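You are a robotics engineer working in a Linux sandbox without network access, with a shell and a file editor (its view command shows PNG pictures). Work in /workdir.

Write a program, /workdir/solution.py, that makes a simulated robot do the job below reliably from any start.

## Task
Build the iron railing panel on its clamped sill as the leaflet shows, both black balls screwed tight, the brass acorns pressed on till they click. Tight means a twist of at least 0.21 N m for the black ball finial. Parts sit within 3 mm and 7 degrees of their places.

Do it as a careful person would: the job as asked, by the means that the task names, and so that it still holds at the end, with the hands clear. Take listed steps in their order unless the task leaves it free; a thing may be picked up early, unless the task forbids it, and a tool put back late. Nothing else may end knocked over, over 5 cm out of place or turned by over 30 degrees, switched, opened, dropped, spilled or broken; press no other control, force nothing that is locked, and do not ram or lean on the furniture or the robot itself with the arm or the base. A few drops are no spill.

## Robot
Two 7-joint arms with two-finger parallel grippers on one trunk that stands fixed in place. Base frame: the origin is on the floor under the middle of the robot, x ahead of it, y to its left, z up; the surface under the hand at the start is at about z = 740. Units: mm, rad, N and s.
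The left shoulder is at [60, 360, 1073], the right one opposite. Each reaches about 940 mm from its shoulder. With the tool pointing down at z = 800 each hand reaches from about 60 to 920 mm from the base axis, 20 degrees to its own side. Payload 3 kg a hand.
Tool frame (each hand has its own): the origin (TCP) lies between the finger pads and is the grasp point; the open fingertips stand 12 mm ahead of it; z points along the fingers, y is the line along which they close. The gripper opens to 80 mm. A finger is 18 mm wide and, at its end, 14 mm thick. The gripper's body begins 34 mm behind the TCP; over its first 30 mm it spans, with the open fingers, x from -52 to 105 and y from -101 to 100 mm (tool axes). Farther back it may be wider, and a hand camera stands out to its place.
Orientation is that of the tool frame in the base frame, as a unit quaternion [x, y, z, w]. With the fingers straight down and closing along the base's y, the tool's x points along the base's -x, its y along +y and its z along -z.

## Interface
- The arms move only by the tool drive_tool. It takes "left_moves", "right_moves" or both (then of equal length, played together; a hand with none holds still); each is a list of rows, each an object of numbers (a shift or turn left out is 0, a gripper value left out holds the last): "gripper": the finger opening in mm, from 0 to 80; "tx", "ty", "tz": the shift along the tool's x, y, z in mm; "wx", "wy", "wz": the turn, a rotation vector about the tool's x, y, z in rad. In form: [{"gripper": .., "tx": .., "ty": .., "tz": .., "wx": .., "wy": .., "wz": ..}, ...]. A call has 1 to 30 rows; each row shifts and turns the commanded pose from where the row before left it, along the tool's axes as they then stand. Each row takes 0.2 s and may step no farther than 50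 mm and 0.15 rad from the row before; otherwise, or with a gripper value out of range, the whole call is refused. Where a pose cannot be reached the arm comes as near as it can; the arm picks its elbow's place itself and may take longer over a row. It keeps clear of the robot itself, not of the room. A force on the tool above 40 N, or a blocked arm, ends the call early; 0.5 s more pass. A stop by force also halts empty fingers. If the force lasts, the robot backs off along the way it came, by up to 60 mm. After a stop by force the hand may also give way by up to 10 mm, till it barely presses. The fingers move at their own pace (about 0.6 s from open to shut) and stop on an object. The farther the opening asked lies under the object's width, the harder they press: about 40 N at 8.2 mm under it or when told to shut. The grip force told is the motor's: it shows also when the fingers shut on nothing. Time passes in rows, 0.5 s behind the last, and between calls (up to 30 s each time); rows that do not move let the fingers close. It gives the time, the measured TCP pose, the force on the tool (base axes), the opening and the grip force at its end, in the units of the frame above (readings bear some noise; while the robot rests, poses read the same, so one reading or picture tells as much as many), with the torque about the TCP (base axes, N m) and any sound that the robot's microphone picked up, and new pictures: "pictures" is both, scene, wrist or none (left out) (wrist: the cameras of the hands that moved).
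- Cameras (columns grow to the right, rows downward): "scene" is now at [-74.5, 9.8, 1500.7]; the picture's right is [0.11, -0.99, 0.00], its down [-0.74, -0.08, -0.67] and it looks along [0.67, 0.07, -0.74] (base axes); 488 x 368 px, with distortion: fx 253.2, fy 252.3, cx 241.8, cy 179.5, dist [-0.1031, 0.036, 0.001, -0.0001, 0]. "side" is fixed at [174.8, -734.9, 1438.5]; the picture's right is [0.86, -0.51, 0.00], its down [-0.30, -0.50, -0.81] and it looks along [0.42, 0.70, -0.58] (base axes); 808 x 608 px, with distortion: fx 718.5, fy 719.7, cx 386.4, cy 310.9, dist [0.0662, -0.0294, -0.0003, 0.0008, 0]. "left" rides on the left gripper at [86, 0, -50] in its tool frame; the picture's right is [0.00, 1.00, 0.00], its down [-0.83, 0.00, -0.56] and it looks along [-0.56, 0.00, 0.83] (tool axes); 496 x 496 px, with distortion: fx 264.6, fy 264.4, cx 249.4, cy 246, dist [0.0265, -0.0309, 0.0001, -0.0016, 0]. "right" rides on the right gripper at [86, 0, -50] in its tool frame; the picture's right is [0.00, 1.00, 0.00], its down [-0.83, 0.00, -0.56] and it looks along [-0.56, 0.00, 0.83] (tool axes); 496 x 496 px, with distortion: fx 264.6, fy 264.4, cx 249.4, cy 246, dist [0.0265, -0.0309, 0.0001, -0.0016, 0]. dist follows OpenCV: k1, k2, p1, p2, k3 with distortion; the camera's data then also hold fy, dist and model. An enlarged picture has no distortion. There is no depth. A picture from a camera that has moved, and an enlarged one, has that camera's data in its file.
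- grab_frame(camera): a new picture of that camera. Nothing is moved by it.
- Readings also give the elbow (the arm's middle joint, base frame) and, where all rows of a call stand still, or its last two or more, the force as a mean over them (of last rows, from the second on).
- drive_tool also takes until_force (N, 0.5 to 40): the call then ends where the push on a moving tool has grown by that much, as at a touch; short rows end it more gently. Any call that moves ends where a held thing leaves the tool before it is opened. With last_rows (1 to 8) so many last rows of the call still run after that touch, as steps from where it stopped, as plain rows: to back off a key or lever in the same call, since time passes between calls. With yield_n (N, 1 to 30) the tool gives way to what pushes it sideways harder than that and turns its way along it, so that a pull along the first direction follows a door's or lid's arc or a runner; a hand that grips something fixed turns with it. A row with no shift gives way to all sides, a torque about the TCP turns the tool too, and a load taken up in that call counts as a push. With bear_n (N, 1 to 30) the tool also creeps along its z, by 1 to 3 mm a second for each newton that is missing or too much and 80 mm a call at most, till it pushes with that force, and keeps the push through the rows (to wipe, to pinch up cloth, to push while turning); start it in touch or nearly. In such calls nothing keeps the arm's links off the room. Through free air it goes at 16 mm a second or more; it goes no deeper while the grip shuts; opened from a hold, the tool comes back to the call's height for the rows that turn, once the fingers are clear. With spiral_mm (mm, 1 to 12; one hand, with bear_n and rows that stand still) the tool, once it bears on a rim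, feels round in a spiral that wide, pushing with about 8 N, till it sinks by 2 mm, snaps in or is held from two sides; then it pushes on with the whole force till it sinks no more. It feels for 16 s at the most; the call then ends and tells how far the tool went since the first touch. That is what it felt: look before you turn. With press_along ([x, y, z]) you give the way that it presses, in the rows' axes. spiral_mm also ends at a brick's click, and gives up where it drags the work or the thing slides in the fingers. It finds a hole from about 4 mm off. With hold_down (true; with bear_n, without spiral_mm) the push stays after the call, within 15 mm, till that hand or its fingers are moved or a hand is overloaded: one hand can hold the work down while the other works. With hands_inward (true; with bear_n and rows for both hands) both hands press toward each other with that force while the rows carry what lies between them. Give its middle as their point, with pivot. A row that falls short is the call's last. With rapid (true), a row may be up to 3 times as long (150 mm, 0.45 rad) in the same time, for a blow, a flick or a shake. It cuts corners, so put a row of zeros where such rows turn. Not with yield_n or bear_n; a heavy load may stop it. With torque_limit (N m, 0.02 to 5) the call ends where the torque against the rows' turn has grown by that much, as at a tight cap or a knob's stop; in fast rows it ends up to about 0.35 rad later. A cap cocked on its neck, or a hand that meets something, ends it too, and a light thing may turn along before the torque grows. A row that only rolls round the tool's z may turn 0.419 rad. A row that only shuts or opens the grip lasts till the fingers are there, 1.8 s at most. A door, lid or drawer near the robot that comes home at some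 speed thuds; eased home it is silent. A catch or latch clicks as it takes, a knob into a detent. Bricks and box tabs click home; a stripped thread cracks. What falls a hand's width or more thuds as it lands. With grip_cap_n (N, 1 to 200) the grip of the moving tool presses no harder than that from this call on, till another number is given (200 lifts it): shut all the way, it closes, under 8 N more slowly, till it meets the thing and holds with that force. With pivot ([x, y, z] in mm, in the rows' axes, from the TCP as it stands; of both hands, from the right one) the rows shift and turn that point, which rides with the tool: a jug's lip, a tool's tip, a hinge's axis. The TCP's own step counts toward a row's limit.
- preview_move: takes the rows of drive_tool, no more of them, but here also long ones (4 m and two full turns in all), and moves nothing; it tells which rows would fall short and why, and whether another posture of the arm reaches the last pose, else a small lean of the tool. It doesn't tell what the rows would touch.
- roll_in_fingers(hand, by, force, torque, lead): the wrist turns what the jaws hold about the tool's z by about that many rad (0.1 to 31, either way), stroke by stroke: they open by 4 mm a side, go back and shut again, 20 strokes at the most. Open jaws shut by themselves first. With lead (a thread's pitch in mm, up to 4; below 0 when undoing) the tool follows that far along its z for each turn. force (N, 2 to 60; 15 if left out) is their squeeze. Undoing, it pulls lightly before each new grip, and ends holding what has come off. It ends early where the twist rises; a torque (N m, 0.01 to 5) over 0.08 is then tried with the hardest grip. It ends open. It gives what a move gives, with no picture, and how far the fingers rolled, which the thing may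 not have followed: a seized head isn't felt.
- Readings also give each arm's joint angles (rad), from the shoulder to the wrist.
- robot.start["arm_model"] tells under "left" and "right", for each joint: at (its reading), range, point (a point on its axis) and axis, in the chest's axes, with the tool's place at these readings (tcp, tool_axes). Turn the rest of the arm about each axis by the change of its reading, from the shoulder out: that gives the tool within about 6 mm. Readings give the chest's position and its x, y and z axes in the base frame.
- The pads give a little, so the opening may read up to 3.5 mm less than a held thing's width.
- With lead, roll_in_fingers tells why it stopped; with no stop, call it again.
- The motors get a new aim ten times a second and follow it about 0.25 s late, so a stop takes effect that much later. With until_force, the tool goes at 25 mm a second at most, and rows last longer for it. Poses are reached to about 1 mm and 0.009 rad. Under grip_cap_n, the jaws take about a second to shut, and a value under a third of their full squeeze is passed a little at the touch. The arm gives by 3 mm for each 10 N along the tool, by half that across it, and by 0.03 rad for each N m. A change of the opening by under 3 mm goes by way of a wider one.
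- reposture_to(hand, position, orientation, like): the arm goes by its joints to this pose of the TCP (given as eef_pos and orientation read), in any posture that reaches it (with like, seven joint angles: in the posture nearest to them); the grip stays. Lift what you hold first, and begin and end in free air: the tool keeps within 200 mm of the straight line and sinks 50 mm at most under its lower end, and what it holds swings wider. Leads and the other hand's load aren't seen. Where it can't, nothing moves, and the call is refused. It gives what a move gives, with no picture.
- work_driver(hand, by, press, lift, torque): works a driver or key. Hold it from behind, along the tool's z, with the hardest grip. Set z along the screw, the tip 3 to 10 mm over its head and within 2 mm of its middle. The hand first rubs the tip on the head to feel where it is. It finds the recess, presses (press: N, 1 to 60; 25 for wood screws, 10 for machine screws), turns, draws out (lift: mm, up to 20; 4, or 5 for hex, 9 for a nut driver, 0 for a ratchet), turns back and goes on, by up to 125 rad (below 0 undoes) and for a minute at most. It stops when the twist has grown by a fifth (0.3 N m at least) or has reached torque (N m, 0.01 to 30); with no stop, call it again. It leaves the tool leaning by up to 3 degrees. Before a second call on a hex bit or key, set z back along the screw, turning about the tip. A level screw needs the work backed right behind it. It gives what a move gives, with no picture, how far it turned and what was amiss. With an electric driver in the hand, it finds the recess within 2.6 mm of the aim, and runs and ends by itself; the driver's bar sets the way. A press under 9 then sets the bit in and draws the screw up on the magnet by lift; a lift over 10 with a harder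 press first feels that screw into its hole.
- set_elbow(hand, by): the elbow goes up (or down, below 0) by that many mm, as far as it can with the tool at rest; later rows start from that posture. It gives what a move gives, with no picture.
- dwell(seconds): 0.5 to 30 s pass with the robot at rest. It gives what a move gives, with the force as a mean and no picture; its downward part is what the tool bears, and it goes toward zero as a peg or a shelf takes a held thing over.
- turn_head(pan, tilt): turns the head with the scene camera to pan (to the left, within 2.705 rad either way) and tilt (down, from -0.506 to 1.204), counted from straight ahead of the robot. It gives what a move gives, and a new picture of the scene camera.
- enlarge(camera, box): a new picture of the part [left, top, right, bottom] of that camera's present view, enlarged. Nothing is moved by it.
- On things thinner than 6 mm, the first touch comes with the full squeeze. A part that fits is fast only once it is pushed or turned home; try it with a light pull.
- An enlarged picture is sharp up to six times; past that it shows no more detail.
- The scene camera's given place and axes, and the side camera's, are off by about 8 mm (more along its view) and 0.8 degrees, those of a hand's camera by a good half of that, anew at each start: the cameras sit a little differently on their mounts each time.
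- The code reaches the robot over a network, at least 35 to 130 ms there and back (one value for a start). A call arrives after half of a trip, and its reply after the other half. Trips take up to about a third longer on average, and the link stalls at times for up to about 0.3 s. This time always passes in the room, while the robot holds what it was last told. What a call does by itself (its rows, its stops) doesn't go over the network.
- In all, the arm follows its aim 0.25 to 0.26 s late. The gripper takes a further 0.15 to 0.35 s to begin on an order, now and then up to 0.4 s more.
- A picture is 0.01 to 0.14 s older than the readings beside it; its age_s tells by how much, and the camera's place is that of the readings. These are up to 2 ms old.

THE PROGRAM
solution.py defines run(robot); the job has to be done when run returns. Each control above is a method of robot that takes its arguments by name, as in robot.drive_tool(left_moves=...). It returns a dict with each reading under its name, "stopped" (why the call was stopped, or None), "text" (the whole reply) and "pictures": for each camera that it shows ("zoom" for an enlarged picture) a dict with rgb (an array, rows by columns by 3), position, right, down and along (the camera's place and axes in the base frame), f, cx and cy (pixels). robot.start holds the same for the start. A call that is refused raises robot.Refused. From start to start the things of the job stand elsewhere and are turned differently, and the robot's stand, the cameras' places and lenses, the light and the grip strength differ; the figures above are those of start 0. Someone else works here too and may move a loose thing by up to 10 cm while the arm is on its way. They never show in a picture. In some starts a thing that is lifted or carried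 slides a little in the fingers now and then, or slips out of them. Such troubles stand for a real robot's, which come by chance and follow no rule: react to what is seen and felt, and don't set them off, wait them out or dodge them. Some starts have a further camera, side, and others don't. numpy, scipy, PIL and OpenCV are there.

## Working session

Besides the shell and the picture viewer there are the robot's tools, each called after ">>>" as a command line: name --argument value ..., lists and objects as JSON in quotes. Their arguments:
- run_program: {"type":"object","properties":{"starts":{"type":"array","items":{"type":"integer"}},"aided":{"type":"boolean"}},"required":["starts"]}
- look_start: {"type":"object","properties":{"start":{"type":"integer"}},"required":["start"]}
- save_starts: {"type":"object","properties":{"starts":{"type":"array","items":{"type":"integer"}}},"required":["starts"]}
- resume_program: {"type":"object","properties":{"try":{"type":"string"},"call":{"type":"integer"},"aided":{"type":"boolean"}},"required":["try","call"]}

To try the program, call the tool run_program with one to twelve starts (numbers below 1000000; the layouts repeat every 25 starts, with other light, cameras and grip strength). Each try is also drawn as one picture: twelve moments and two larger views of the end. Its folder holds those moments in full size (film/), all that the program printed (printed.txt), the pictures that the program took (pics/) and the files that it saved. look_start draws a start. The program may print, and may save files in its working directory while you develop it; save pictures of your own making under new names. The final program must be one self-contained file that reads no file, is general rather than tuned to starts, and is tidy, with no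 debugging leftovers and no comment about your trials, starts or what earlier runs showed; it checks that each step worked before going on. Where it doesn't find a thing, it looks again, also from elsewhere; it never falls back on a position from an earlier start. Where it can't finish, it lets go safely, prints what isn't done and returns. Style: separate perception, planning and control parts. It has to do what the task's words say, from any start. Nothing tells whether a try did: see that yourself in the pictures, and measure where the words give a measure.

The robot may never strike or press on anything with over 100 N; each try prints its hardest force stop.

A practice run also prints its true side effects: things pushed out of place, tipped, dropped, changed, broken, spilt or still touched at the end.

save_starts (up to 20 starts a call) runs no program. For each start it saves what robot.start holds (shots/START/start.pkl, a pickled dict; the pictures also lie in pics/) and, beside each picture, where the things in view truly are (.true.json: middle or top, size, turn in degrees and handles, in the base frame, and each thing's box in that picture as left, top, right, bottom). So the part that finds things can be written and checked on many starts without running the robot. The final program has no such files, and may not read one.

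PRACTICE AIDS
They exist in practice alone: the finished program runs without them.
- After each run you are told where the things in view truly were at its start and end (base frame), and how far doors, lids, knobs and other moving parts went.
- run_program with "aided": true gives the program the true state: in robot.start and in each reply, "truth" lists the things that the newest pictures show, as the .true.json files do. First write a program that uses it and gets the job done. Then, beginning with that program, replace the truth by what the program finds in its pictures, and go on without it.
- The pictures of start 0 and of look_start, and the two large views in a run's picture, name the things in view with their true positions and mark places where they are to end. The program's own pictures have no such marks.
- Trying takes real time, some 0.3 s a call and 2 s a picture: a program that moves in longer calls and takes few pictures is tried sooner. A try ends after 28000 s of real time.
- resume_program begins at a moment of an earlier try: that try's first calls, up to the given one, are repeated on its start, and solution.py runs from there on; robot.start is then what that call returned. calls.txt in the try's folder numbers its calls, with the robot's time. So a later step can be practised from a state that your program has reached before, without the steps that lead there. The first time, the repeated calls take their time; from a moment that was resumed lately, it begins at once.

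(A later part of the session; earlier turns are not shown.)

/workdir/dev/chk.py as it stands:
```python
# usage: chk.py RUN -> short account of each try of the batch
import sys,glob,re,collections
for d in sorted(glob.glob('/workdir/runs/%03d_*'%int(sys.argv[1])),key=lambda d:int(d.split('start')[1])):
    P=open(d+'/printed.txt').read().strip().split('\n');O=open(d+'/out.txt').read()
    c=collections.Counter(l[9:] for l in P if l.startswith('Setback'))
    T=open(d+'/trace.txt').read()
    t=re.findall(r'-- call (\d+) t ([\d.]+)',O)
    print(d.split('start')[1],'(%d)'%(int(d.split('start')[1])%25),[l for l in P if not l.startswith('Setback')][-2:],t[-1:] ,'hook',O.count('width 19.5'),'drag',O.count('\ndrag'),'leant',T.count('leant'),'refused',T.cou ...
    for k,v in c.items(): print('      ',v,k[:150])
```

>>> run_program --starts '[597,100,101,102,103,105,108,109,113,114,116,117]'

```text
start 597: the program ran to its end; ended at 1930 s after 1027 calls; force stops 0; side effects: none; picture: runs/035_start597/film.png
truly, at the start (base frame, mm): twisted bar middle [505.0, 265.0, 835.0], turned -90.0 degrees; twisted bar middle [505.0, 205.0, 835.0], turned -90.0 degrees; twisted bar middle [505.0, 145.0, 835.0], turned -90.0 degrees; plain end post middle [405.0, 235.0, 834.0], turned -90.0 degrees; plain end post middle [405.0, 175.0, 834.0], turned -90.0 degrees; heart scroll middle [534.0, -610.0, 748.0], turned -146.0 degrees; heart scroll middle [409.0, -286.0, 750.0], turned 180.0 degrees; heart scroll middle [575.0, -242.0, 748.0], turned -110.0 degrees; heart scroll middle [339.0, -592.0, 748.0], turned -128.0 degrees; punched top rail middle [298.0, -96.0, 756.0], turned -93.0 degrees; black ball finial middle [364.0, 218.0, 759.0],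 turned -14.0 degrees; black ball finial middle [292.0, 247.0, 759.0], turned 126.0 degrees; brass acorn finial middle [569.0, -333.0, 761.0], turned 70.0 degrees; brass acorn finial middle [366.0, -125.0, 761.0], turned -92.0 degrees; brass acorn finial middle [646.0, -424.0, 761.0], turned 55.0 degrees; leaflet middle [740.0, -61.0, 873.0], turned -90.0 degrees
truly, at the end (base frame, mm): twisted bar middle [466.0, -55.0, 836.0], turned -90.0 degrees; twisted bar middle [466.0, -205.0, 836.0], turned -90.0 degrees; twisted bar middle [465.0, -130.0, 836.0], turned -90.0 degrees; plain end post middle [466.0, 20.0, 835.0], turned -90.0 degrees; plain end post middle [466.0, -280.0, 835.0], turned -90.0 degrees; heart scroll middle [465.0, -17.0, 793.0], turned 90.0 degrees; heart scroll middle [465.0, -243.0, 793.0], turned 90.0 degrees; heart scroll middle [464.0, -167.0, 793.0], turned 90.0 degrees; heart scroll middle [465.0, -93.0, 793.0], turned 90.0 degrees; punched top rail middle [465.0, -130.0, 908.0], turned -90.0 degrees; black ball finial middle [466.0, -280.0, 931.0], turned -46.0 degrees; black ball finial middle [466.0, 20.0, 931.0], turned 4.0 degrees; brass acorn finial middle [464.0, -130.0, 934.0], turned -47.0 degrees; brass acorn finial middle [466.0, -205.0, 934.0], turned -114.0 degrees; brass acorn finial middle [466.0, -55.0, 934.0], turned 55.0 degrees
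Setback: the ball has slipped in the right hand.
Setback: the ball has slipped in the left hand.
The panel is built.

start 100: the program ran to its end; ended at 2330 s after 1298 calls; force stops 0; side effects: none; picture: runs/035_start100/film.png
truly, at the start (base frame, mm): twisted bar middle [655.0, 465.0, 835.0], turned -90.0 degrees; twisted bar middle [655.0, 405.0, 835.0], turned -90.0 degrees; twisted bar middle [655.0, 345.0, 835.0], turned -90.0 degrees; plain end post middle [555.0, 435.0, 834.0], turned -90.0 degrees; plain end post middle [555.0, 375.0, 834.0], turned -90.0 degrees; heart scroll middle [853.0, -306.0, 748.0], turned -61.0 degrees; heart scroll middle [436.0, -194.0, 748.0], turned -52.0 degrees; heart scroll middle [558.0, -127.0, 752.0], turned -127.0 degrees; heart scroll middle [798.0, -180.0, 748.0], turned 91.0 degrees; punched top rail middle [500.0, 105.0, 751.0], turned -105.0 degrees; black ball finial middle [479.0, 543.0, 759.0], turned 129.0 degrees; black ball finial middle [737.0, 218.0, 759.0], turned 40.0 degrees; brass acorn finial middle [631.0, -409.0, 761.0], turned -78.0 degrees; brass acorn finial middle [667.0, -33.0, 761.0], turned -64.0 degrees; brass acorn finial middle [745.0, -95.0, 761.0], turned 165.0 degrees
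truly, at the end (base frame, mm): twisted bar middle [615.0, 146.0, 836.0], turned -90.0 degrees; twisted bar middle [615.0, 70.0, 836.0], turned -90.0 degrees; twisted bar middle [615.0, -5.0, 836.0], turned -91.0 degrees; plain end post middle [615.0, 220.0, 835.0], turned -90.0 degrees; plain end post middle [615.0, -80.0, 835.0], turned -91.0 degrees; heart scroll middle [615.0, 33.0, 793.0], turned 90.0 degrees; heart scroll middle [615.0, 183.0, 793.0], turned 90.0 degrees; heart scroll middle [615.0, -42.0, 793.0], turned 90.0 degrees; heart scroll middle [615.0, 108.0, 793.0], turned 90.0 degrees; punched top rail middle [616.0, 71.0, 908.0], turned -90.0 degrees; black ball finial middle [616.0, 220.0, 931.0], turned 141.0 degrees; black ball finial middle [615.0, -80.0, 931.0], turned 5.0 degrees; brass acorn finial middle [615.0, 146.0, 934.0], turned 124.0 degrees; brass acorn finial middle [615.0, -5.0, 934.0], turned -177.0 degrees; brass acorn finial middle [615.0, 70.0, 934.0], turned 7.0 degrees
Setback: the ball did not come tight.
Setback: the ball did not come tight.
Setback: the ball did not come tight.
Setback: the ball did not come tight.
Setback: the ball did not come tight.
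Setback: the ball did not come tight.
The panel is built.

start 101: the program ran to its end; ended at 1797 s after 953 calls; force stops 0; side effects: none; picture: runs/035_start101/film.png
truly, at the start (base frame, mm): twisted bar middle [605.0, 365.0, 835.0], turned -90.0 degrees; twisted bar middle [605.0, 305.0, 835.0], turned -90.0 degrees; twisted bar middle [605.0, 245.0, 835.0], turned -90.0 degrees; plain end post middle [505.0, 335.0, 834.0], turned -90.0 degrees; plain end post middle [505.0, 275.0, 834.0], turned -90.0 degrees; heart scroll middle [753.0, -276.0, 748.0], turned 120.0 degrees; heart scroll middle [520.0, -63.0, 753.0], turned -149.0 degrees; heart scroll middle [521.0, -180.0, 753.0], turned -24.0 degrees; heart scroll middle [632.0, -60.0, 750.0], turned -119.0 degrees; punched top rail middle [400.0, -69.0, 756.0], turned -97.0 degrees; black ball finial middle [482.0, 76.0, 759.0], turned 63.0 degrees; black ball finial middle [664.0, 307.0, 759.0], turned 161.0 degrees; brass acorn finial middle [474.0, -392.0, 761.0], turned 159.0 degrees; brass acorn finial middle [470.0, -284.0, 761.0], turned -86.0 degrees; brass acorn finial middle [384.0, -363.0, 761.0], turned 114.0 degrees; leaflet middle [817.0, 37.0, 873.0], turned -86.0 degrees
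truly, at the end (base frame, mm): twisted bar middle [565.0, -30.0, 836.0], turned -90.0 degrees; twisted bar middle [565.0, 45.0, 836.0], turned -90.0 degrees; twisted bar middle [565.0, -105.0, 836.0], turned -90.0 degrees; plain end post middle [565.0, -180.0, 835.0], turned -92.0 degrees; plain end post middle [565.0, 120.0, 835.0], turned -90.0 degrees; heart scroll middle [565.0, -68.0, 793.0], turned 90.0 degrees; heart scroll middle [565.0, -142.0, 793.0], turned -90.0 degrees; heart scroll middle [565.0, 8.0, 793.0], turned 90.0 degrees; heart scroll middle [565.0, 83.0, 793.0], turned 90.0 degrees; punched top rail middle [565.0, -29.0, 908.0], turned -90.0 degrees; black ball finial middle [565.0, -180.0, 931.0], turned 95.0 degrees; black ball finial middle [565.0, 120.0, 931.0], turned 140.0 degrees; brass acorn finial middle [565.0, -30.0, 934.0], turned 2.0 degrees; brass acorn finial middle [565.0, -106.0, 934.0], turned -108.0 degrees; brass acorn finial middle [565.0, 45.0, 934.0], turned 114.0 degrees
Setback: the rail does not sit in its place.
The panel is built.

start 102: the program ran to its end; ended at 1985 s after 1113 calls; force stops 0; side effects: none; picture: runs/035_start102/film.png
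truly, at the start (base frame, mm): twisted bar middle [555.0, 365.0, 835.0], turned -90.0 degrees; twisted bar middle [555.0, 305.0, 835.0], turned -90.0 degrees; twisted bar middle [555.0, 245.0, 835.0], turned -90.0 degrees; plain end post middle [455.0, 335.0, 834.0], turned -90.0 degrees; plain end post middle [455.0, 275.0, 834.0], turned -90.0 degrees; heart scroll middle [471.0, -42.0, 753.0], turned -150.0 degrees; heart scroll middle [320.0, -437.0, 748.0], turned 14.0 degrees; heart scroll middle [405.0, -374.0, 748.0], turned -2.0 degrees; heart scroll middle [658.0, -86.0, 748.0], turned -3.0 degrees; punched top rail middle [355.0, -27.0, 756.0], turned -94.0 degrees; black ball finial middle [575.0, 125.0, 759.0], turned -103.0 degrees; black ball finial middle [672.0, 244.0, 759.0], turned -176.0 degrees; brass acorn finial middle [477.0, -250.0, 761.0], turned 172.0 degrees; brass acorn finial middle [605.0, -234.0, 761.0], turned 132.0 degrees; brass acorn finial middle [777.0, -279.0, 761.0], turned 38.0 degrees; leaflet middle [830.0, -8.0, 873.0], turned -94.0 degrees
truly, at the end (base frame, mm): twisted bar middle [515.0, 45.0, 836.0], turned -90.0 degrees; twisted bar middle [515.0, -105.0, 836.0], turned -90.0 degrees; twisted bar middle [515.0, -30.0, 836.0], turned -90.0 degrees; plain end post middle [516.0, 119.0, 835.0], turned -90.0 degrees; plain end post middle [515.0, -180.0, 835.0], turned -90.0 degrees; heart scroll middle [515.0, 8.0, 793.0], turned -90.0 degrees; heart scroll middle [515.0, -67.0, 793.0], turned -90.0 degrees; heart scroll middle [515.0, -142.0, 793.0], turned -90.0 degrees; heart scroll middle [515.0, 83.0, 793.0], turned 90.0 degrees; punched top rail middle [516.0, -30.0, 908.0], turned -90.0 degrees; black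 ball finial middle [515.0, -180.0, 931.0], turned -132.0 degrees; black ball finial middle [516.0, 119.0, 931.0], turned -178.0 degrees; brass acorn finial middle [515.0, -105.0, 934.0], turned 149.0 degrees; brass acorn finial middle [515.0, -30.0, 934.0], turned 20.0 degrees; brass acorn finial middle [777.0, -279.0, 761.0], turned 38.0 degrees
Setback: a acorn was not found.
Setback: a acorn was not found.
Setback: a acorn was not found.
Setback: a acorn was not found.
Setback: a acorn was not found.
Setback: a acorn was not found.
Setback: a acorn was not found.
Setback: a acorn was not found.
Setback: a acorn was not found.
Setback: a acorn was not found.
Setback: a acorn was not found.
Not done: 1 x acorn not fitted.

start 103: the program ran to its end; ended at 2186 s after 1258 calls; force stops 0; side effects: none; picture: runs/035_start103/film.png
truly, at the start (base frame, mm): twisted bar middle [605.0, 465.0, 835.0], turned -90.0 degrees; twisted bar middle [605.0, 405.0, 835.0], turned -90.0 degrees; twisted bar middle [605.0, 345.0, 835.0], turned -90.0 degrees; plain end post middle [505.0, 435.0, 834.0], turned -90.0 degrees; plain end post middle [505.0, 375.0, 834.0], turned -90.0 degrees; heart scroll middle [352.0, -65.0, 748.0], turned -90.0 degrees; heart scroll middle [841.0, -280.0, 748.0], turned -3.0 degrees; heart scroll middle [520.0, -29.0, 760.0], turned 64.0 degrees; heart scroll middle [439.0, -391.0, 748.0], turned 96.0 degrees; punched top rail middle [462.0, 56.0, 752.0], turned -100.0 degrees; black ball finial middle [739.0, 404.0, 759.0], turned 18.0 degrees; black ball finial middle [366.0, 282.0, 759.0], turned -106.0 degrees; brass acorn finial middle [482.0, -187.0, 761.0], turned -158.0 degrees; brass acorn finial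 middle [415.0, -260.0, 761.0], turned -47.0 degrees; brass acorn finial middle [662.0, -261.0, 761.0], turned 98.0 degrees; leaflet middle [843.0, 56.0, 873.0], turned -95.0 degrees
truly, at the end (base frame, mm): twisted bar middle [566.0, 145.0, 836.0], turned -89.0 degrees; twisted bar middle [565.0, 70.0, 836.0], turned -90.0 degrees; twisted bar middle [565.0, -5.0, 836.0], turned -90.0 degrees; plain end post middle [565.0, 219.0, 835.0], turned -90.0 degrees; plain end post middle [565.0, -80.0, 835.0], turned -89.0 degrees; heart scroll middle [565.0, 32.0, 793.0], turned -90.0 degrees; heart scroll middle [565.0, -43.0, 793.0], turned 90.0 degrees; heart scroll middle [565.0, 183.0, 793.0], turned 90.0 degrees; heart scroll middle [565.0, 107.0, 793.0], turned 89.0 degrees; punched top rail middle [565.0, 69.0, 908.0], turned -90.0 degrees; black ball finial middle [566.0, 219.0, 931.0], turned 50.0 degrees; black ball finial middle [566.0, -80.0, 931.0], turned 7.0 degrees; brass acorn finial middle [565.0, -5.0, 934.0], turned 179.0 degrees; brass acorn finial middle [566.0, 145.0, 934.0], turned -47.0 degrees; brass acorn finial middle [565.0, 70.0, 934.0], turned 76.0 degrees
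Setback: the scroll has slipped in the left hand.
Setback: the scroll is no longer where it was.
Setback: the ball did not come tight.
Setback: the ball did not come tight.
Setback: the ball did not come tight.
Setback: the ball did not come tight.
Setback: the ball did not come tight.
The panel is built.

start 105: the program ran to its end; ended at 1930 s after 977 calls; force stops 0; side effects: none; picture: runs/035_start105/film.png
truly, at the start (base frame, mm): twisted bar middle [455.0, 315.0, 835.0], turned -90.0 degrees; twisted bar middle [455.0, 255.0, 835.0], turned -90.0 degrees; twisted bar middle [455.0, 195.0, 835.0], turned -90.0 degrees; plain end post middle [355.0, 285.0, 834.0], turned -90.0 degrees; plain end post middle [355.0, 225.0, 834.0], turned -90.0 degrees; heart scroll middle [493.0, -136.0, 748.0], turned -178.0 degrees; heart scroll middle [285.0, -520.0, 748.0], turned -62.0 degrees; heart scroll middle [222.0, -274.0, 748.0], turned 162.0 degrees; heart scroll middle [484.0, -235.0, 748.0], turned -13.0 degrees; punched top rail middle [327.0, -84.0, 750.0], turned -85.0 degrees; black ball finial middle [365.0, 372.0, 759.0], turned -96.0 degrees; black ball finial middle [550.0, 156.0, 759.0], turned 65.0 degrees; brass acorn finial middle [387.0, -300.0, 761.0], turned 70.0 degrees; brass acorn finial middle [540.0, -424.0, 761.0], turned -175.0 degrees; brass acorn finial middle [396.0, -542.0, 761.0], turned -165.0 degrees; leaflet middle [697.0, -151.0, 873.0], turned -106.0 degrees
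truly, at the end (base frame, mm): twisted bar middle [415.0, -5.0, 836.0], turned -90.0 degrees; twisted bar middle [415.0, -81.0, 836.0], turned -90.0 degrees; twisted bar middle [415.0, -155.0, 836.0], turned -90.0 degrees; plain end post middle [415.0, 70.0, 835.0], turned -90.0 degrees; plain end post middle [416.0, -230.0, 835.0], turned 90.0 degrees; heart scroll middle [415.0, -117.0, 793.0], turned -90.0 degrees; heart scroll middle [415.0, -42.0, 793.0], turned -90.0 degrees; heart scroll middle [415.0, -192.0, 793.0], turned 90.0 degrees; heart scroll middle [415.0, 32.0, 793.0], turned -90.0 degrees; punched top rail middle [415.0, -80.0, 908.0], turned -90.0 degrees; black ball finial middle [415.0, 70.0, 931.0], turned -136.0 degrees; black ball finial middle [416.0, -230.0, 931.0], turned 47.0 degrees; brass acorn finial middle [415.0, -81.0, 934.0], turned -91.0 degrees; brass acorn finial middle [415.0, -4.0, 934.0], turned 28.0 degrees; brass acorn finial middle [415.0, -155.0, 934.0], turned -165.0 degrees
Setback: the scroll is no longer where it was.
The panel is built.

start 108: the program ran to its end; ended at 1713 s after 915 calls; force stops 0; side effects: none; picture: runs/035_start108/film.png
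truly, at the start (base frame, mm): twisted bar middle [605.0, 415.0, 835.0], turned -90.0 degrees; twisted bar middle [605.0, 355.0, 835.0], turned -90.0 degrees; twisted bar middle [605.0, 295.0, 835.0], turned -90.0 degrees; plain end post middle [505.0, 385.0, 834.0], turned -90.0 degrees; plain end post middle [505.0, 325.0, 834.0], turned -90.0 degrees; heart scroll middle [730.0, -400.0, 748.0], turned -60.0 degrees; heart scroll middle [574.0, -435.0, 757.0], turned -110.0 degrees; heart scroll middle [629.0, 19.0, 750.0], turned -47.0 degrees; heart scroll middle [408.0, -397.0, 748.0], turned -178.0 degrees; punched top rail middle [441.0, -26.0, 756.0], turned -99.0 degrees; black ball finial middle [778.0, 303.0, 759.0], turned 111.0 degrees; black ball finial middle [390.0, 255.0, 759.0], turned 67.0 degrees; brass acorn finial middle [640.0, -117.0, 761.0], turned 70.0 degrees; brass acorn finial middle [425.0, -285.0, 761.0], turned -65.0 degrees; brass acorn finial middle [370.0, -115.0, 761.0], turned -83.0 degrees; leaflet middle [837.0, -62.0, 873.0], turned -77.0 degrees
truly, at the end (base frame, mm): twisted bar middle [565.0, 95.0, 836.0], turned -90.0 degrees; twisted bar middle [565.0, 20.0, 836.0], turned -91.0 degrees; twisted bar middle [565.0, -55.0, 836.0], turned -90.0 degrees; plain end post middle [566.0, -130.0, 835.0], turned -91.0 degrees; plain end post middle [566.0, 170.0, 835.0], turned -91.0 degrees; heart scroll middle [565.0, 133.0, 793.0], turned 90.0 degrees; heart scroll middle [565.0, -93.0, 793.0], turned 90.0 degrees; heart scroll middle [565.0, -17.0, 793.0], turned 90.0 degrees; heart scroll middle [565.0, 57.0, 793.0], turned 90.0 degrees; punched top rail middle [566.0, 19.0, 908.0], turned -90.0 degrees; black ball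 finial middle [566.0, 170.0, 931.0], turned 139.0 degrees; black ball finial middle [566.0, -130.0, 931.0], turned 47.0 degrees; brass acorn finial middle [565.0, -55.0, 934.0], turned 48.0 degrees; brass acorn finial middle [565.0, 95.0, 934.0], turned -65.0 degrees; brass acorn finial middle [565.0, 20.0, 934.0], turned -68.0 degrees
Setback: a scroll was not found.
Setback: a scroll was not found.
Setback: a scroll was not found.
The panel is built.

start 109: the program ran to its end; ended at 912 s after 624 calls; force stops 0; side effects: none; picture: runs/035_start109/film.png
truly, at the start (base frame, mm): twisted bar middle [505.0, 365.0, 835.0], turned -90.0 degrees; twisted bar middle [505.0, 305.0, 835.0], turned -90.0 degrees; twisted bar middle [505.0, 245.0, 835.0], turned -90.0 degrees; plain end post middle [405.0, 335.0, 834.0], turned -90.0 degrees; plain end post middle [405.0, 275.0, 834.0], turned -90.0 degrees; heart scroll middle [513.0, -23.0, 752.0], turned 19.0 degrees; heart scroll middle [265.0, -238.0, 748.0], turned 92.0 degrees; heart scroll middle [471.0, -281.0, 765.0], turned 11.0 degrees; heart scroll middle [430.0, -199.0, 756.0], turned -12.0 degrees; punched top rail middle [322.0, 82.0, 756.0], turned -86.0 degrees; black ball finial middle [585.0, 168.0, 759.0], turned 10.0 degrees; black ball finial middle [677.0, 289.0, 759.0], turned -177.0 degrees; brass acorn finial middle [289.0, -457.0, 761.0], turned -174.0 degrees; brass acorn finial middle [340.0, -342.0, 761.0], turned 132.0 degrees; brass acorn finial middle [725.0, -296.0, 761.0], turned 115.0 degrees; leaflet middle [773.0, 8.0, 873.0], turned -89.0 degrees
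truly, at the end (base frame, mm): twisted bar middle [505.0, 365.0, 835.0], turned -90.0 degrees; twisted bar middle [505.0, 305.0, 835.0], turned -90.0 degrees; twisted bar middle [505.0, 245.0, 835.0], turned -90.0 degrees; plain end post middle [405.0, 335.0, 834.0], turned -90.0 degrees; plain end post middle [405.0, 275.0, 834.0], turned -90.0 degrees; heart scroll middle [465.0, -68.0, 793.0], turned -90.0 degrees; heart scroll middle [465.0, -143.0, 793.0], turned 90.0 degrees; heart scroll middle [471.0, -281.0, 765.0], turned 11.0 degrees; heart scroll middle [465.0, 82.0, 793.0], turned -90.0 degrees; punched top rail middle [322.0, 82.0, 756.0], turned -86.0 degrees; black ball finial middle [585.0, 168.0, 759.0], turned 10.0 degrees; black ball finial middle [677.0, 289.0, 759.0], turned -177.0 degrees; brass acorn finial middle [289.0, -457.0, 761.0], turned -174.0 degrees; brass acorn finial middle [340.0, -342.0, 761.0], turned 132.0 degrees; brass acorn finial middle [725.0, -296.0, 761.0], turned 115.0 degrees
Setback: a scroll was not found.
Setback: a scroll was not found.
Setback: a scroll was not found.
Setback: a scroll was not found.
Setback: a scroll was not found.
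Setback: a scroll was not found.
Setback: a scroll was not found.
Setback: a scroll was not found.
Setback: a scroll was not found.
Setback: a scroll was not found.
Setback: a scroll was not found.
Not done: 1 x scroll, 3 x bar, 2 x post, 1 x rail, 2 x ball, 3 x acorn not fitted.

start 113: the program ran to its end; ended at 1661 s after 879 calls; force stops 0; side effects: none; picture: runs/035_start113/film.png
truly, at the start (base frame, mm): twisted bar middle [605.0, 315.0, 835.0], turned -90.0 degrees; twisted bar middle [605.0, 255.0, 835.0], turned -90.0 degrees; twisted bar middle [605.0, 195.0, 835.0], turned -90.0 degrees; plain end post middle [505.0, 285.0, 834.0], turned -90.0 degrees; plain end post middle [505.0, 225.0, 834.0], turned -90.0 degrees; heart scroll middle [393.0, -437.0, 748.0], turned -27.0 degrees; heart scroll middle [508.0, -200.0, 750.0], turned 6.0 degrees; heart scroll middle [490.0, -142.0, 754.0], turned 140.0 degrees; heart scroll middle [616.0, -176.0, 750.0], turned 178.0 degrees; punched top rail middle [432.0, -82.0, 756.0], turned -85.0 degrees; black ball finial middle [439.0, 226.0, 759.0], turned 100.0 degrees; black ball finial middle [393.0, 278.0, 759.0], turned 6.0 degrees; brass acorn finial middle [390.0, -333.0, 761.0], turned -152.0 degrees; brass acorn finial middle [694.0, -319.0, 761.0], turned -134.0 degrees; brass acorn finial middle [569.0, -557.0, 761.0], turned 20.0 degrees; leaflet middle [775.0, -37.0, 873.0], turned -94.0 degrees
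truly, at the end (base frame, mm): twisted bar middle [565.0, -6.0, 836.0], turned -90.0 degrees; twisted bar middle [565.0, -80.0, 836.0], turned -90.0 degrees; twisted bar middle [565.0, -155.0, 836.0], turned -90.0 degrees; plain end post middle [565.0, -230.0, 835.0], turned -90.0 degrees; plain end post middle [564.0, 70.0, 835.0], turned -90.0 degrees; heart scroll middle [565.0, 33.0, 793.0], turned 90.0 degrees; heart scroll middle [565.0, -193.0, 793.0], turned 90.0 degrees; heart scroll middle [565.0, -43.0, 793.0], turned -90.0 degrees; heart scroll middle [565.0, -117.0, 793.0], turned 90.0 degrees; punched top rail middle [565.0, -79.0, 908.0], turned -90.0 degrees; black ball finial middle [565.0, -230.0, 931.0], turned 48.0 degrees; black ball finial middle [564.0, 70.0, 931.0], turned 3.0 degrees; brass acorn finial middle [565.0, -80.0, 934.0], turned -175.0 degrees; brass acorn finial middle [565.0, -155.0, 934.0], turned 113.0 degrees; brass acorn finial middle [565.0, -6.0, 934.0], turned -137.0 degrees
The panel is built.

start 114: the program ran to its end; ended at 2184 s after 1118 calls; force stops 0; side effects: none; picture: runs/035_start114/film.png
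truly, at the start (base frame, mm): twisted bar middle [655.0, 415.0, 835.0], turned -90.0 degrees; twisted bar middle [655.0, 355.0, 835.0], turned -90.0 degrees; twisted bar middle [655.0, 295.0, 835.0], turned -90.0 degrees; plain end post middle [555.0, 385.0, 834.0], turned -90.0 degrees; plain end post middle [555.0, 325.0, 834.0], turned -90.0 degrees; heart scroll middle [741.0, 35.0, 748.0], turned -64.0 degrees; heart scroll middle [676.0, -150.0, 748.0], turned 176.0 degrees; heart scroll middle [520.0, -258.0, 748.0], turned 173.0 degrees; heart scroll middle [568.0, -96.0, 752.0], turned -163.0 degrees; punched top rail middle [446.0, 53.0, 752.0], turned -97.0 degrees; black ball finial middle [576.0, 484.0, 759.0], turned 53.0 degrees; black ball finial middle [639.0, 474.0, 759.0], turned 104.0 degrees; brass acorn finial middle [757.0, -247.0, 761.0], turned 111.0 degrees; brass acorn finial middle [533.0, -443.0, 761.0], turned -102.0 degrees; brass acorn finial middle [590.0, -199.0, 761.0], turned -147.0 degrees; leaflet middle [937.0, -2.0, 873.0], turned -83.0 degrees
truly, at the end (base frame, mm): twisted bar middle [615.0, 95.0, 836.0], turned -90.0 degrees; twisted bar middle [615.0, 19.0, 836.0], turned -90.0 degrees; twisted bar middle [615.0, -55.0, 836.0], turned 90.0 degrees; plain end post middle [614.0, -130.0, 835.0], turned -90.0 degrees; plain end post middle [614.0, 170.0, 835.0], turned -90.0 degrees; heart scroll middle [615.0, -17.0, 793.0], turned 90.0 degrees; heart scroll middle [615.0, 133.0, 793.0], turned 89.0 degrees; heart scroll middle [615.0, -93.0, 793.0], turned 90.0 degrees; heart scroll middle [615.0, 57.0, 793.0], turned -90.0 degrees; punched top rail middle [615.0, 20.0, 908.0], turned -90.0 degrees; black ball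 finial middle [614.0, 170.0, 931.0], turned 46.0 degrees; black ball finial middle [614.0, -130.0, 931.0], turned 50.0 degrees; brass acorn finial middle [616.0, 19.0, 934.0], turned 89.0 degrees; brass acorn finial middle [615.0, 95.0, 934.0], turned -122.0 degrees; brass acorn finial middle [615.0, -55.0, 934.0], turned -170.0 degrees
Setback: the scroll has slipped in the right hand.
Setback: the scroll has slipped in the right hand.
Setback: the scroll has slipped in the left hand.
Setback: the bar has slipped in the left hand.
Setback: the bar cannot be put in as it is held.
The panel is built.

start 116: the program ran to its end; ended at 1759 s after 939 calls; force stops 0; side effects: none; picture: runs/035_start116/film.png
truly, at the start (base frame, mm): twisted bar middle [655.0, 415.0, 835.0], turned -90.0 degrees; twisted bar middle [655.0, 355.0, 835.0], turned -90.0 degrees; twisted bar middle [655.0, 295.0, 835.0], turned -90.0 degrees; plain end post middle [555.0, 385.0, 834.0], turned -90.0 degrees; plain end post middle [555.0, 325.0, 834.0], turned -90.0 degrees; heart scroll middle [536.0, -67.0, 753.0], turned 115.0 degrees; heart scroll middle [594.0, -485.0, 748.0], turned -17.0 degrees; heart scroll middle [773.0, -233.0, 748.0], turned 142.0 degrees; heart scroll middle [485.0, -390.0, 748.0], turned -73.0 degrees; punched top rail middle [474.0, 20.0, 756.0], turned -91.0 degrees; black ball finial middle [548.0, 93.0, 759.0], turned -72.0 degrees; black ball finial middle [674.0, 208.0, 759.0], turned 61.0 degrees; brass acorn finial middle [723.0, 89.0, 761.0], turned -132.0 degrees; brass acorn finial middle [526.0, -116.0, 761.0], turned -141.0 degrees; brass acorn finial middle [542.0, -205.0, 761.0], turned -29.0 degrees
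truly, at the end (base frame, mm): twisted bar middle [615.0, 95.0, 836.0], turned -90.0 degrees; twisted bar middle [615.0, 20.0, 836.0], turned -90.0 degrees; twisted bar middle [615.0, -55.0, 836.0], turned -90.0 degrees; plain end post middle [615.0, 170.0, 835.0], turned -90.0 degrees; plain end post middle [615.0, -130.0, 835.0], turned -92.0 degrees; heart scroll middle [615.0, -92.0, 793.0], turned -90.0 degrees; heart scroll middle [615.0, 133.0, 793.0], turned 90.0 degrees; heart scroll middle [615.0, 58.0, 793.0], turned 90.0 degrees; heart scroll middle [615.0, -18.0, 793.0], turned 90.0 degrees; punched top rail middle [615.0, 21.0, 908.0], turned -90.0 degrees; black ball finial middle [615.0, -130.0, 931.0], turned -134.0 degrees; black ball finial middle [615.0, 170.0, 931.0], turned 48.0 degrees; brass acorn finial middle [615.0, 94.0, 934.0], turned -156.0 degrees; brass acorn finial middle [615.0, -55.0, 934.0], turned -164.0 degrees; brass acorn finial middle [615.0, 20.0, 934.0], turned -51.0 degrees
The panel is built.

start 117: the program ran to its end; ended at 1889 s after 1029 calls; force stops 0; side effects: none; picture: runs/035_start117/film.png
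truly, at the start (base frame, mm): twisted bar middle [505.0, 465.0, 835.0], turned -90.0 degrees; twisted bar middle [505.0, 405.0, 835.0], turned -90.0 degrees; twisted bar middle [505.0, 345.0, 835.0], turned -90.0 degrees; plain end post middle [405.0, 435.0, 834.0], turned -90.0 degrees; plain end post middle [405.0, 375.0, 834.0], turned -90.0 degrees; heart scroll middle [378.0, -14.0, 748.0], turned -170.0 degrees; heart scroll middle [373.0, -277.0, 748.0], turned 37.0 degrees; heart scroll middle [534.0, 132.0, 750.0], turned -54.0 degrees; heart scroll middle [335.0, -401.0, 748.0], turned -150.0 degrees; punched top rail middle [302.0, 62.0, 756.0], turned -88.0 degrees; black ball finial middle [447.0, 588.0, 759.0], turned 71.0 degrees; black ball finial middle [618.0, 218.0, 759.0], turned 148.0 degrees; brass acorn finial middle [652.0, -195.0, 761.0], turned -175.0 degrees; brass acorn finial middle [279.0, -193.0, 761.0], turned 102.0 degrees; brass acorn finial middle [386.0, -181.0, 761.0], turned 97.0 degrees; leaflet middle [776.0, 69.0, 873.0], turned -95.0 degrees
truly, at the end (base frame, mm): twisted bar middle [465.0, 145.0, 836.0], turned -90.0 degrees; twisted bar middle [465.0, 70.0, 836.0], turned -90.0 degrees; twisted bar middle [465.0, -5.0, 836.0], turned -90.0 degrees; plain end post middle [466.0, -80.0, 835.0], turned 179.0 degrees; plain end post middle [466.0, 220.0, 835.0], turned -91.0 degrees; heart scroll middle [465.0, -43.0, 793.0], turned -90.0 degrees; heart scroll middle [465.0, 32.0, 793.0], turned -90.0 degrees; heart scroll middle [465.0, 107.0, 793.0], turned -90.0 degrees; heart scroll middle [465.0, 183.0, 793.0], turned -90.0 degrees; punched top rail middle [466.0, 70.0, 908.0], turned -90.0 degrees; black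 ball finial middle [466.0, 220.0, 931.0], turned 45.0 degrees; black ball finial middle [466.0, -80.0, 931.0], turned 95.0 degrees; brass acorn finial middle [465.0, 145.0, 934.0], turned -175.0 degrees; brass acorn finial middle [465.0, 70.0, 934.0], turned 78.0 degrees; brass acorn finial middle [465.0, -5.0, 934.0], turned 76.0 degrees
Setback: the scroll has slipped in the left hand.
Setback: the scroll is no longer where it was.
Setback: the post has slipped in the left hand.
Setback: the left arm was stopped: stopped (left hand): the held thing left the tool; the commanded pose is now the measured one.
Setback: a post was not found.
The panel is built.
```

```bash
cd /workdir; python3 dev/chk.py 35; for d in runs/035_*; do echo $d $(grep -E "^calibration" $d/out.txt | tail -1 | sed 's/.*)\], //') $(grep -E "^batt" $d/out.txt| tr '\n' ' '); done
```

```text
100 (0) ['The panel is built.'] [('1298', '2330.2')] hook 0 drag 0 leant 0 refused 1 thud 0 Traceback 0
       6 the ball did not come tight.
101 (1) ['The panel is built.'] [('953', '1797.0')] hook 1 drag 0 leant 0 refused 0 thud 0 Traceback 0
       1 the rail does not sit in its place.
102 (2) ['Not done: 1 x acorn not fitted.'] [('1113', '1985.4')] hook 1 drag 0 leant 0 refused 5 thud 0 Traceback 0
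       11 a acorn was not found.
103 (3) ['The panel is built.'] [('1258', '2185.6')] hook 0 drag 0 leant 0 refused 0 thud 0 Traceback 0
       1 the scroll has slipped in the left hand.
       1 the scroll is no longer where it was.
       5 the ball did not come tight.
105 (5) ['The panel is built.'] [('977', '1930.1')] hook 1 drag 0 leant 0 refused 11 thud 0 Traceback 0
       1 the scroll is no longer where it was.
108 (8) ['The panel is built.'] [('915', '1713.0')] hook 0 drag 0 leant 0 refused 0 thud 0 Traceback 0
       3 a scroll was not found.
109 (9) ['Not done: 1 x scroll, 3 x bar, 2 x post, 1 x rail, 2 x ball, 3 x acorn not fitted.'] [('624', '912.3')] hook 1 drag 0 leant 0 refused 0 thud 0 Traceback 0
       11 a scroll was not found.
113 (13) ['The panel is built.'] [('879', '1660.8')] hook 3 drag 0 leant 0 refused 0 thud 0 Traceback 0
114 (14) ['The panel is built.'] [('1118', '2183.9')] hook 1 drag 1 leant 0 refused 0 thud 2 Traceback 0
       2 the scroll has slipped in the right hand.
       1 the scroll has slipped in the left hand.
       1 the bar has slipped in the left hand.
       1 the bar cannot be put in as it is held.
116 (16) ['The panel is built.'] [('939', '1758.8')] hook 0 drag 0 leant 0 refused 0 thud 0 Traceback 0
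117 (17) ['The panel is built.'] [('1029', '1889.4')] hook 0 drag 0 leant 0 refused 17 thud 1 Traceback 0
       1 the scroll has slipped in the left hand.
       1 the scroll is no longer where it was.
       1 the post has slipped in the left hand.
       1 the left arm was stopped: stopped (left hand): the held thing left the tool; the commanded pose is now the measured one.
       1 a post was not found.
597 (22) ['The panel is built.'] [('1027', '1930.1')] hook 0 drag 0 leant 0 refused 13 thud 0 Traceback 0
       1 the ball has slipped in the right hand.
       1 the ball has slipped in the left hand.
runs/035_start100 array([615.02, 69.83, 740.57]), -1.7618583243128731, 0.1398320291884607) battens [-139.97 -0.14 0. ] 0.007 0.87 0.94
runs/035_start101 array([564.73, -30.13, 740.12]), 1.2404281502735952, 0.1661591477193044) battens [-138.94 -0.08 0. ] 0.002 0.92 0.90
runs/035_start102 array([514.98, -30.08, 740. ]), 1.413048449087273, 0.1417138533503712) battens [-139.34 -0.01 0. ] 0.002 0.72 0.94
runs/035_start103 array([564.97, 69.52, 740.53]), -1.8395447325479595, 0.14508130382971995) battens [-140.59 -0.11 0. ] -0.004 0.97 0.93
runs/035_start105 array([414.82, -80.02, 739.94]), -2.840173339024419, 0.15541326042860212) battens [-140.05 -0.13 0. ] 0.004 0.57 0.94
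runs/035_start108 array([565.12, 19.97, 740.32]), 0.03648632212171041, 0.12863208778559634) battens [-140.7 -0.06 0. ] 0.000 0.91 0.92
runs/035_start109 array([464.72, -30.18, 740.65]), 0.12894510752401223, 0.12870706160644105) battens [-139.01 0.12 0. ] -0.000 0.66 0.92
runs/035_start113 array([565.04, -80.3 , 740. ]), -0.4643599729989002, 0.14540799795477186) battens [-140.89 0.22 0. ] -0.003 0.92 0.90
runs/035_start114 array([614.87, 19.83, 740.23]), 2.8229643879757798, 0.13670411688692988) battens [-138.35 0.57 0. ] 0.003 0.98 0.92
runs/035_start116 array([614.87, 19.87, 740.12]), -1.9198089716368412, 0.1130590929052353) battens [-141.35 0.23 0. ] -0.009 0.72 0.82
runs/035_start117 array([464.97, 69.85, 740.08]), -1.2053192204216738, 0.12589750707061556) battens [-139.1 0.21 0. ] -0.001 0.69 0.91
runs/035_start597 array([ 464.99, -130.09, 740.29]), -1.3830092691516873, 0.20916366918398605) battens [-138.8 0.44 0. ] -0.002 0.76 0.96
```

```bash
cd /workdir; grep -n -E "twists|snug|pushing|rolled|post turn|squared|TROUBLE|ball short" runs/035_start100/out.txt | cut -c1-260 | head -60
```

```text
133:ball short 7.2 [-0.1  0.4 -3.1] [ 0.   -0.01  0.  ] [0.09 0.   7.21]
134:  rolled [0.19 0.4  4.01] None 18.5 [-0.03  0.01  2.8 ]
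135:  rolled [-0.01 -0.3  -2.69] None 15.708 [-0.02  0.    2.81]
136:  rolled [-0.01 -0.1  -0.69] the twist at the wrist rose to the torque asked for 3.648 [-0.    0.   -0.46]
137:post turn [113, 114] 0.63 0.87 [ 0.1  -0.11 -5.35]
138:  squared right 15.9 [ 0.2 -0.7  0.6] [0.   0.02 0.02] lean 1.31
139:  pushing [-2.6 -0.3  7.2] 28.3 0.02001185430538638
140:  snug [ 0.1  0.3 -0.1] [ 0.05 -0.08 -0.03] (0.9166040970172916, 0.7087251665489447)
141:  twists [ 0.2 -0.4  0. ] [0.   0.09 0.14 0.19 0.15 0.16 0.1  0.17 0.15 0.22 0.21 0.25 0.25 0.23 0.23 0.21 0.22 0.2  0.23 0.21 0.19 0.18 0.16 0.12 0.08 0.11 0.1  0.12 0.18 0.21]
142:TROUBLE the ball did not come tight 642 
145:  rolled [ 0.65  0.67 -0.37] the twist at the wrist rose to the torque asked for 0.035 [0.   0.   0.09]
146:post turn [117, 118] 0.62 0.97 [ 0.06 -0.08  2.08]
147:  squared right 16.0 [ 0.6 -0.8  0.3] [ 0.04 -0.03  0.  ] lean 1.31
148:  pushing [-0.6 -0.6  7. ] 28.6 -0.01668524574662264
149:  snug [0.5 0.6 0.2] [-0.03 -0.03 -0.14] (1.4263010573547736, 0.6327955868528545)
150:  twists [-0.8 -0.6 -0.3] [0.   0.13 0.16 0.19 0.16 0.23 0.2  0.22 0.21 0.24 0.18 0.2  0.11 0.14 0.13 0.19 0.22 0.12 0.27 0.26 0.27 0.24 0.33 0.32 0.29]
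151:post turn [119, 120] 0.61 0.98 [ 0.1  -0.11 -0.54]
161:ball short 7.3 [0.7 0.  0.1] [ 0.04 -0.05 -0.01] [ 0.11 -0.24  7.33]
162:  rolled [ 0.21 -0.24  4.53] None 18.5 [-0.01  0.01  2.8 ]
163:  rolled [ 0.21 -0.34 -3.17] None 16.232 [ 0.02 -0.01 -3.  ]
164:  rolled [ 0.21 -0.34 -0.07] the twist at the wrist rose to the torque asked for 3.299 [ 0.    0.01 -0.53]
165:post turn [129, 130] 0.62 0.85 [ 0.06 -0.12  7.02]
166:  squared left 16.1 [-0.4 -0.7  0.1] [ 0.02  0.06 -0.02] lean 1.31
167:  pushing [-1.5  0.8  6.8] 28.4 -0.0002470845837967914
168:  snug [-0.5  0.4 -0.1] [-0.02  0.06 -0.08] (0.9969741084861385, 0.5645575386062032)
169:  twists [ 0.7  0.5 -0.9] [0.   0.13 0.16 0.12 0.17 0.15 0.22 0.27 0.2  0.27 0.27 0.23 0.28 0.32 0.26 0.29 0.24 0.16 0.2  0.2  0.17 0.17 0.18 0.14 0.15 0.12 0.13 0.2  0.24 0.28]
170:TROUBLE the ball did not come tight 823 
173:  rolled [ 0.92  0.47 -0.57] the twist at the wrist rose to the torque asked for 0.0 [ 0.   -0.    0.01]
174:post turn [133, 134] 0.62 0.95 [ 0.07 -0.12  2.37]
175:  squared left 15.9 [0.8 0.  0. ] [ 0.03  0.06 -0.03] lean 1.31
176:  pushing [-1.   0.   8.3] 28.6 -0.01
177:  snug [-0.7 -0.5 -0.3] [ 0.01  0.02 -0.06] (0.7799716878172303, 0.5599504430061546)
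178:  twists [-0.8 -0.6  0.5] [0.   0.16 0.19 0.19 0.24 0.22 0.2  0.23 0.15 0.14 0.12 0.07 0.11 0.18 0.16 0.24 0.28 0.26 0.31 0.28 0.26 0.33 0.27 0.29 0.23 0.26 0.21 0.21 0.17 0.17]
179:TROUBLE the ball did not come tight 895 
182:  rolled [ 0.52  0.67 -0.27] the twist at the wrist rose to the torque asked for 0.0 [ 0.   -0.   -0.01]
183:post turn [137, 138] 0.62 0.94 [ 0.07 -0.1   0.69]
184:  pushing [-0.9 -0.1  8.1] 29.0 0.010095312687030225
185:  snug [-0.4 -0.3  0.2] [ 0.   -0.04 -0.12] (0.7179118892466366, 0.6018339045546042)
186:  twists [ 1.4 -0.2 -0.3] [0.   0.14 0.17 0.13 0.24 0.2  0.26 0.22 0.19 0.15 0.15 0.11 0.1  0.12 0.2  0.16 0.26 0.25 0.27 0.27 0.3  0.25 0.27 0.21 0.19 0.18 0.16 0.17 0.19 0.11]
187:TROUBLE the ball did not come tight 957 
190:  rolled [ 0.22 -0.03 -0.37] the twist at the wrist rose to the torque asked for 0.017 [0.   0.   0.01]
191:post turn [141, 142] 0.63 0.82 [ 0.02 -0.15  6.64]
192:  squared left 16.1 [ 0.  -0.3  0.1] [ 0.06  0.   -0.04] lean 1.31
193:  pushing [0.3 0.  7.7] 28.5 0.013298868079742067
194:  snug [ 1.3 -1.7  0.3] [ 0.01  0.02 -0.09] (0.8559816421889782, 0.4568047180843436)
195:  twists [-0.9  0.3  0.4] [0.   0.13 0.14 0.14 0.19 0.15 0.19 0.18 0.17 0.17 0.16 0.1  0.05 0.11 0.17 0.18 0.24 0.17 0.24 0.23 0.23 0.28 0.24 0.3  0.23 0.22 0.24 0.17 0.18 0.17]
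196:TROUBLE the ball did not come tight 1029 
199:  rolled [ 0.52  0.27 -0.37] the twist at the wrist rose to the torque asked for 0.0 [ 0.  0. -0.]
200:post turn [145, 146] 0.62 0.84 [ 0.03 -0.07  5.16]
201:  squared left 15.8 [ 0.3 -0.5  0.1] [ 0.    0.02 -0.04] lean 1.31
202:  pushing [-0.9 -0.4  7.2] 28.6 0.003367060798087799
203:  snug [0.1 0.4 0.2] [ 0.02 -0.03 -0.13] (0.6688651675858586, 0.5176434253972962)
204:  twists [-0.9 -0.6 -0.2] [0.   0.12 0.17 0.18 0.22 0.18 0.21 0.16 0.2  0.17 0.12 0.1  0.1  0.13 0.17 0.24 0.2  0.3  0.21 0.32 0.27 0.27 0.33 0.25 0.18 0.24 0.22 0.22 0.2  0.13]
205:TROUBLE the ball did not come tight 1101 
208:  rolled [ 0.02  0.47 -0.37] the twist at the wrist rose to the torque asked for 0.0 [ 0. -0.  0.]
209:post turn [149, 150] 0.61 0.89 [ 0.03 -0.08  2.19]
210:  squared left 16.1 [0.2 0.2 0. ] [-0.03 -0.04 -0.01] lean 1.31
211:  pushing [-1.9  1.3  8.4] 28.5 -0.006786913162979126
212:  snug [-0.2 -0.3 -0.4] [-0.01  0.03 -0.07] (1.0559831695872421, 0.554728061187563)
213:  twists [-1.5  0.  -0.4] [0.   0.15 0.14 0.15 0.18 0.18 0.22 0.21 0.21 0.19 0.2  0.2  0.15 0.12 0.15 0.17 0.22 0.25 0.26 0.3  0.29 0.32]
```

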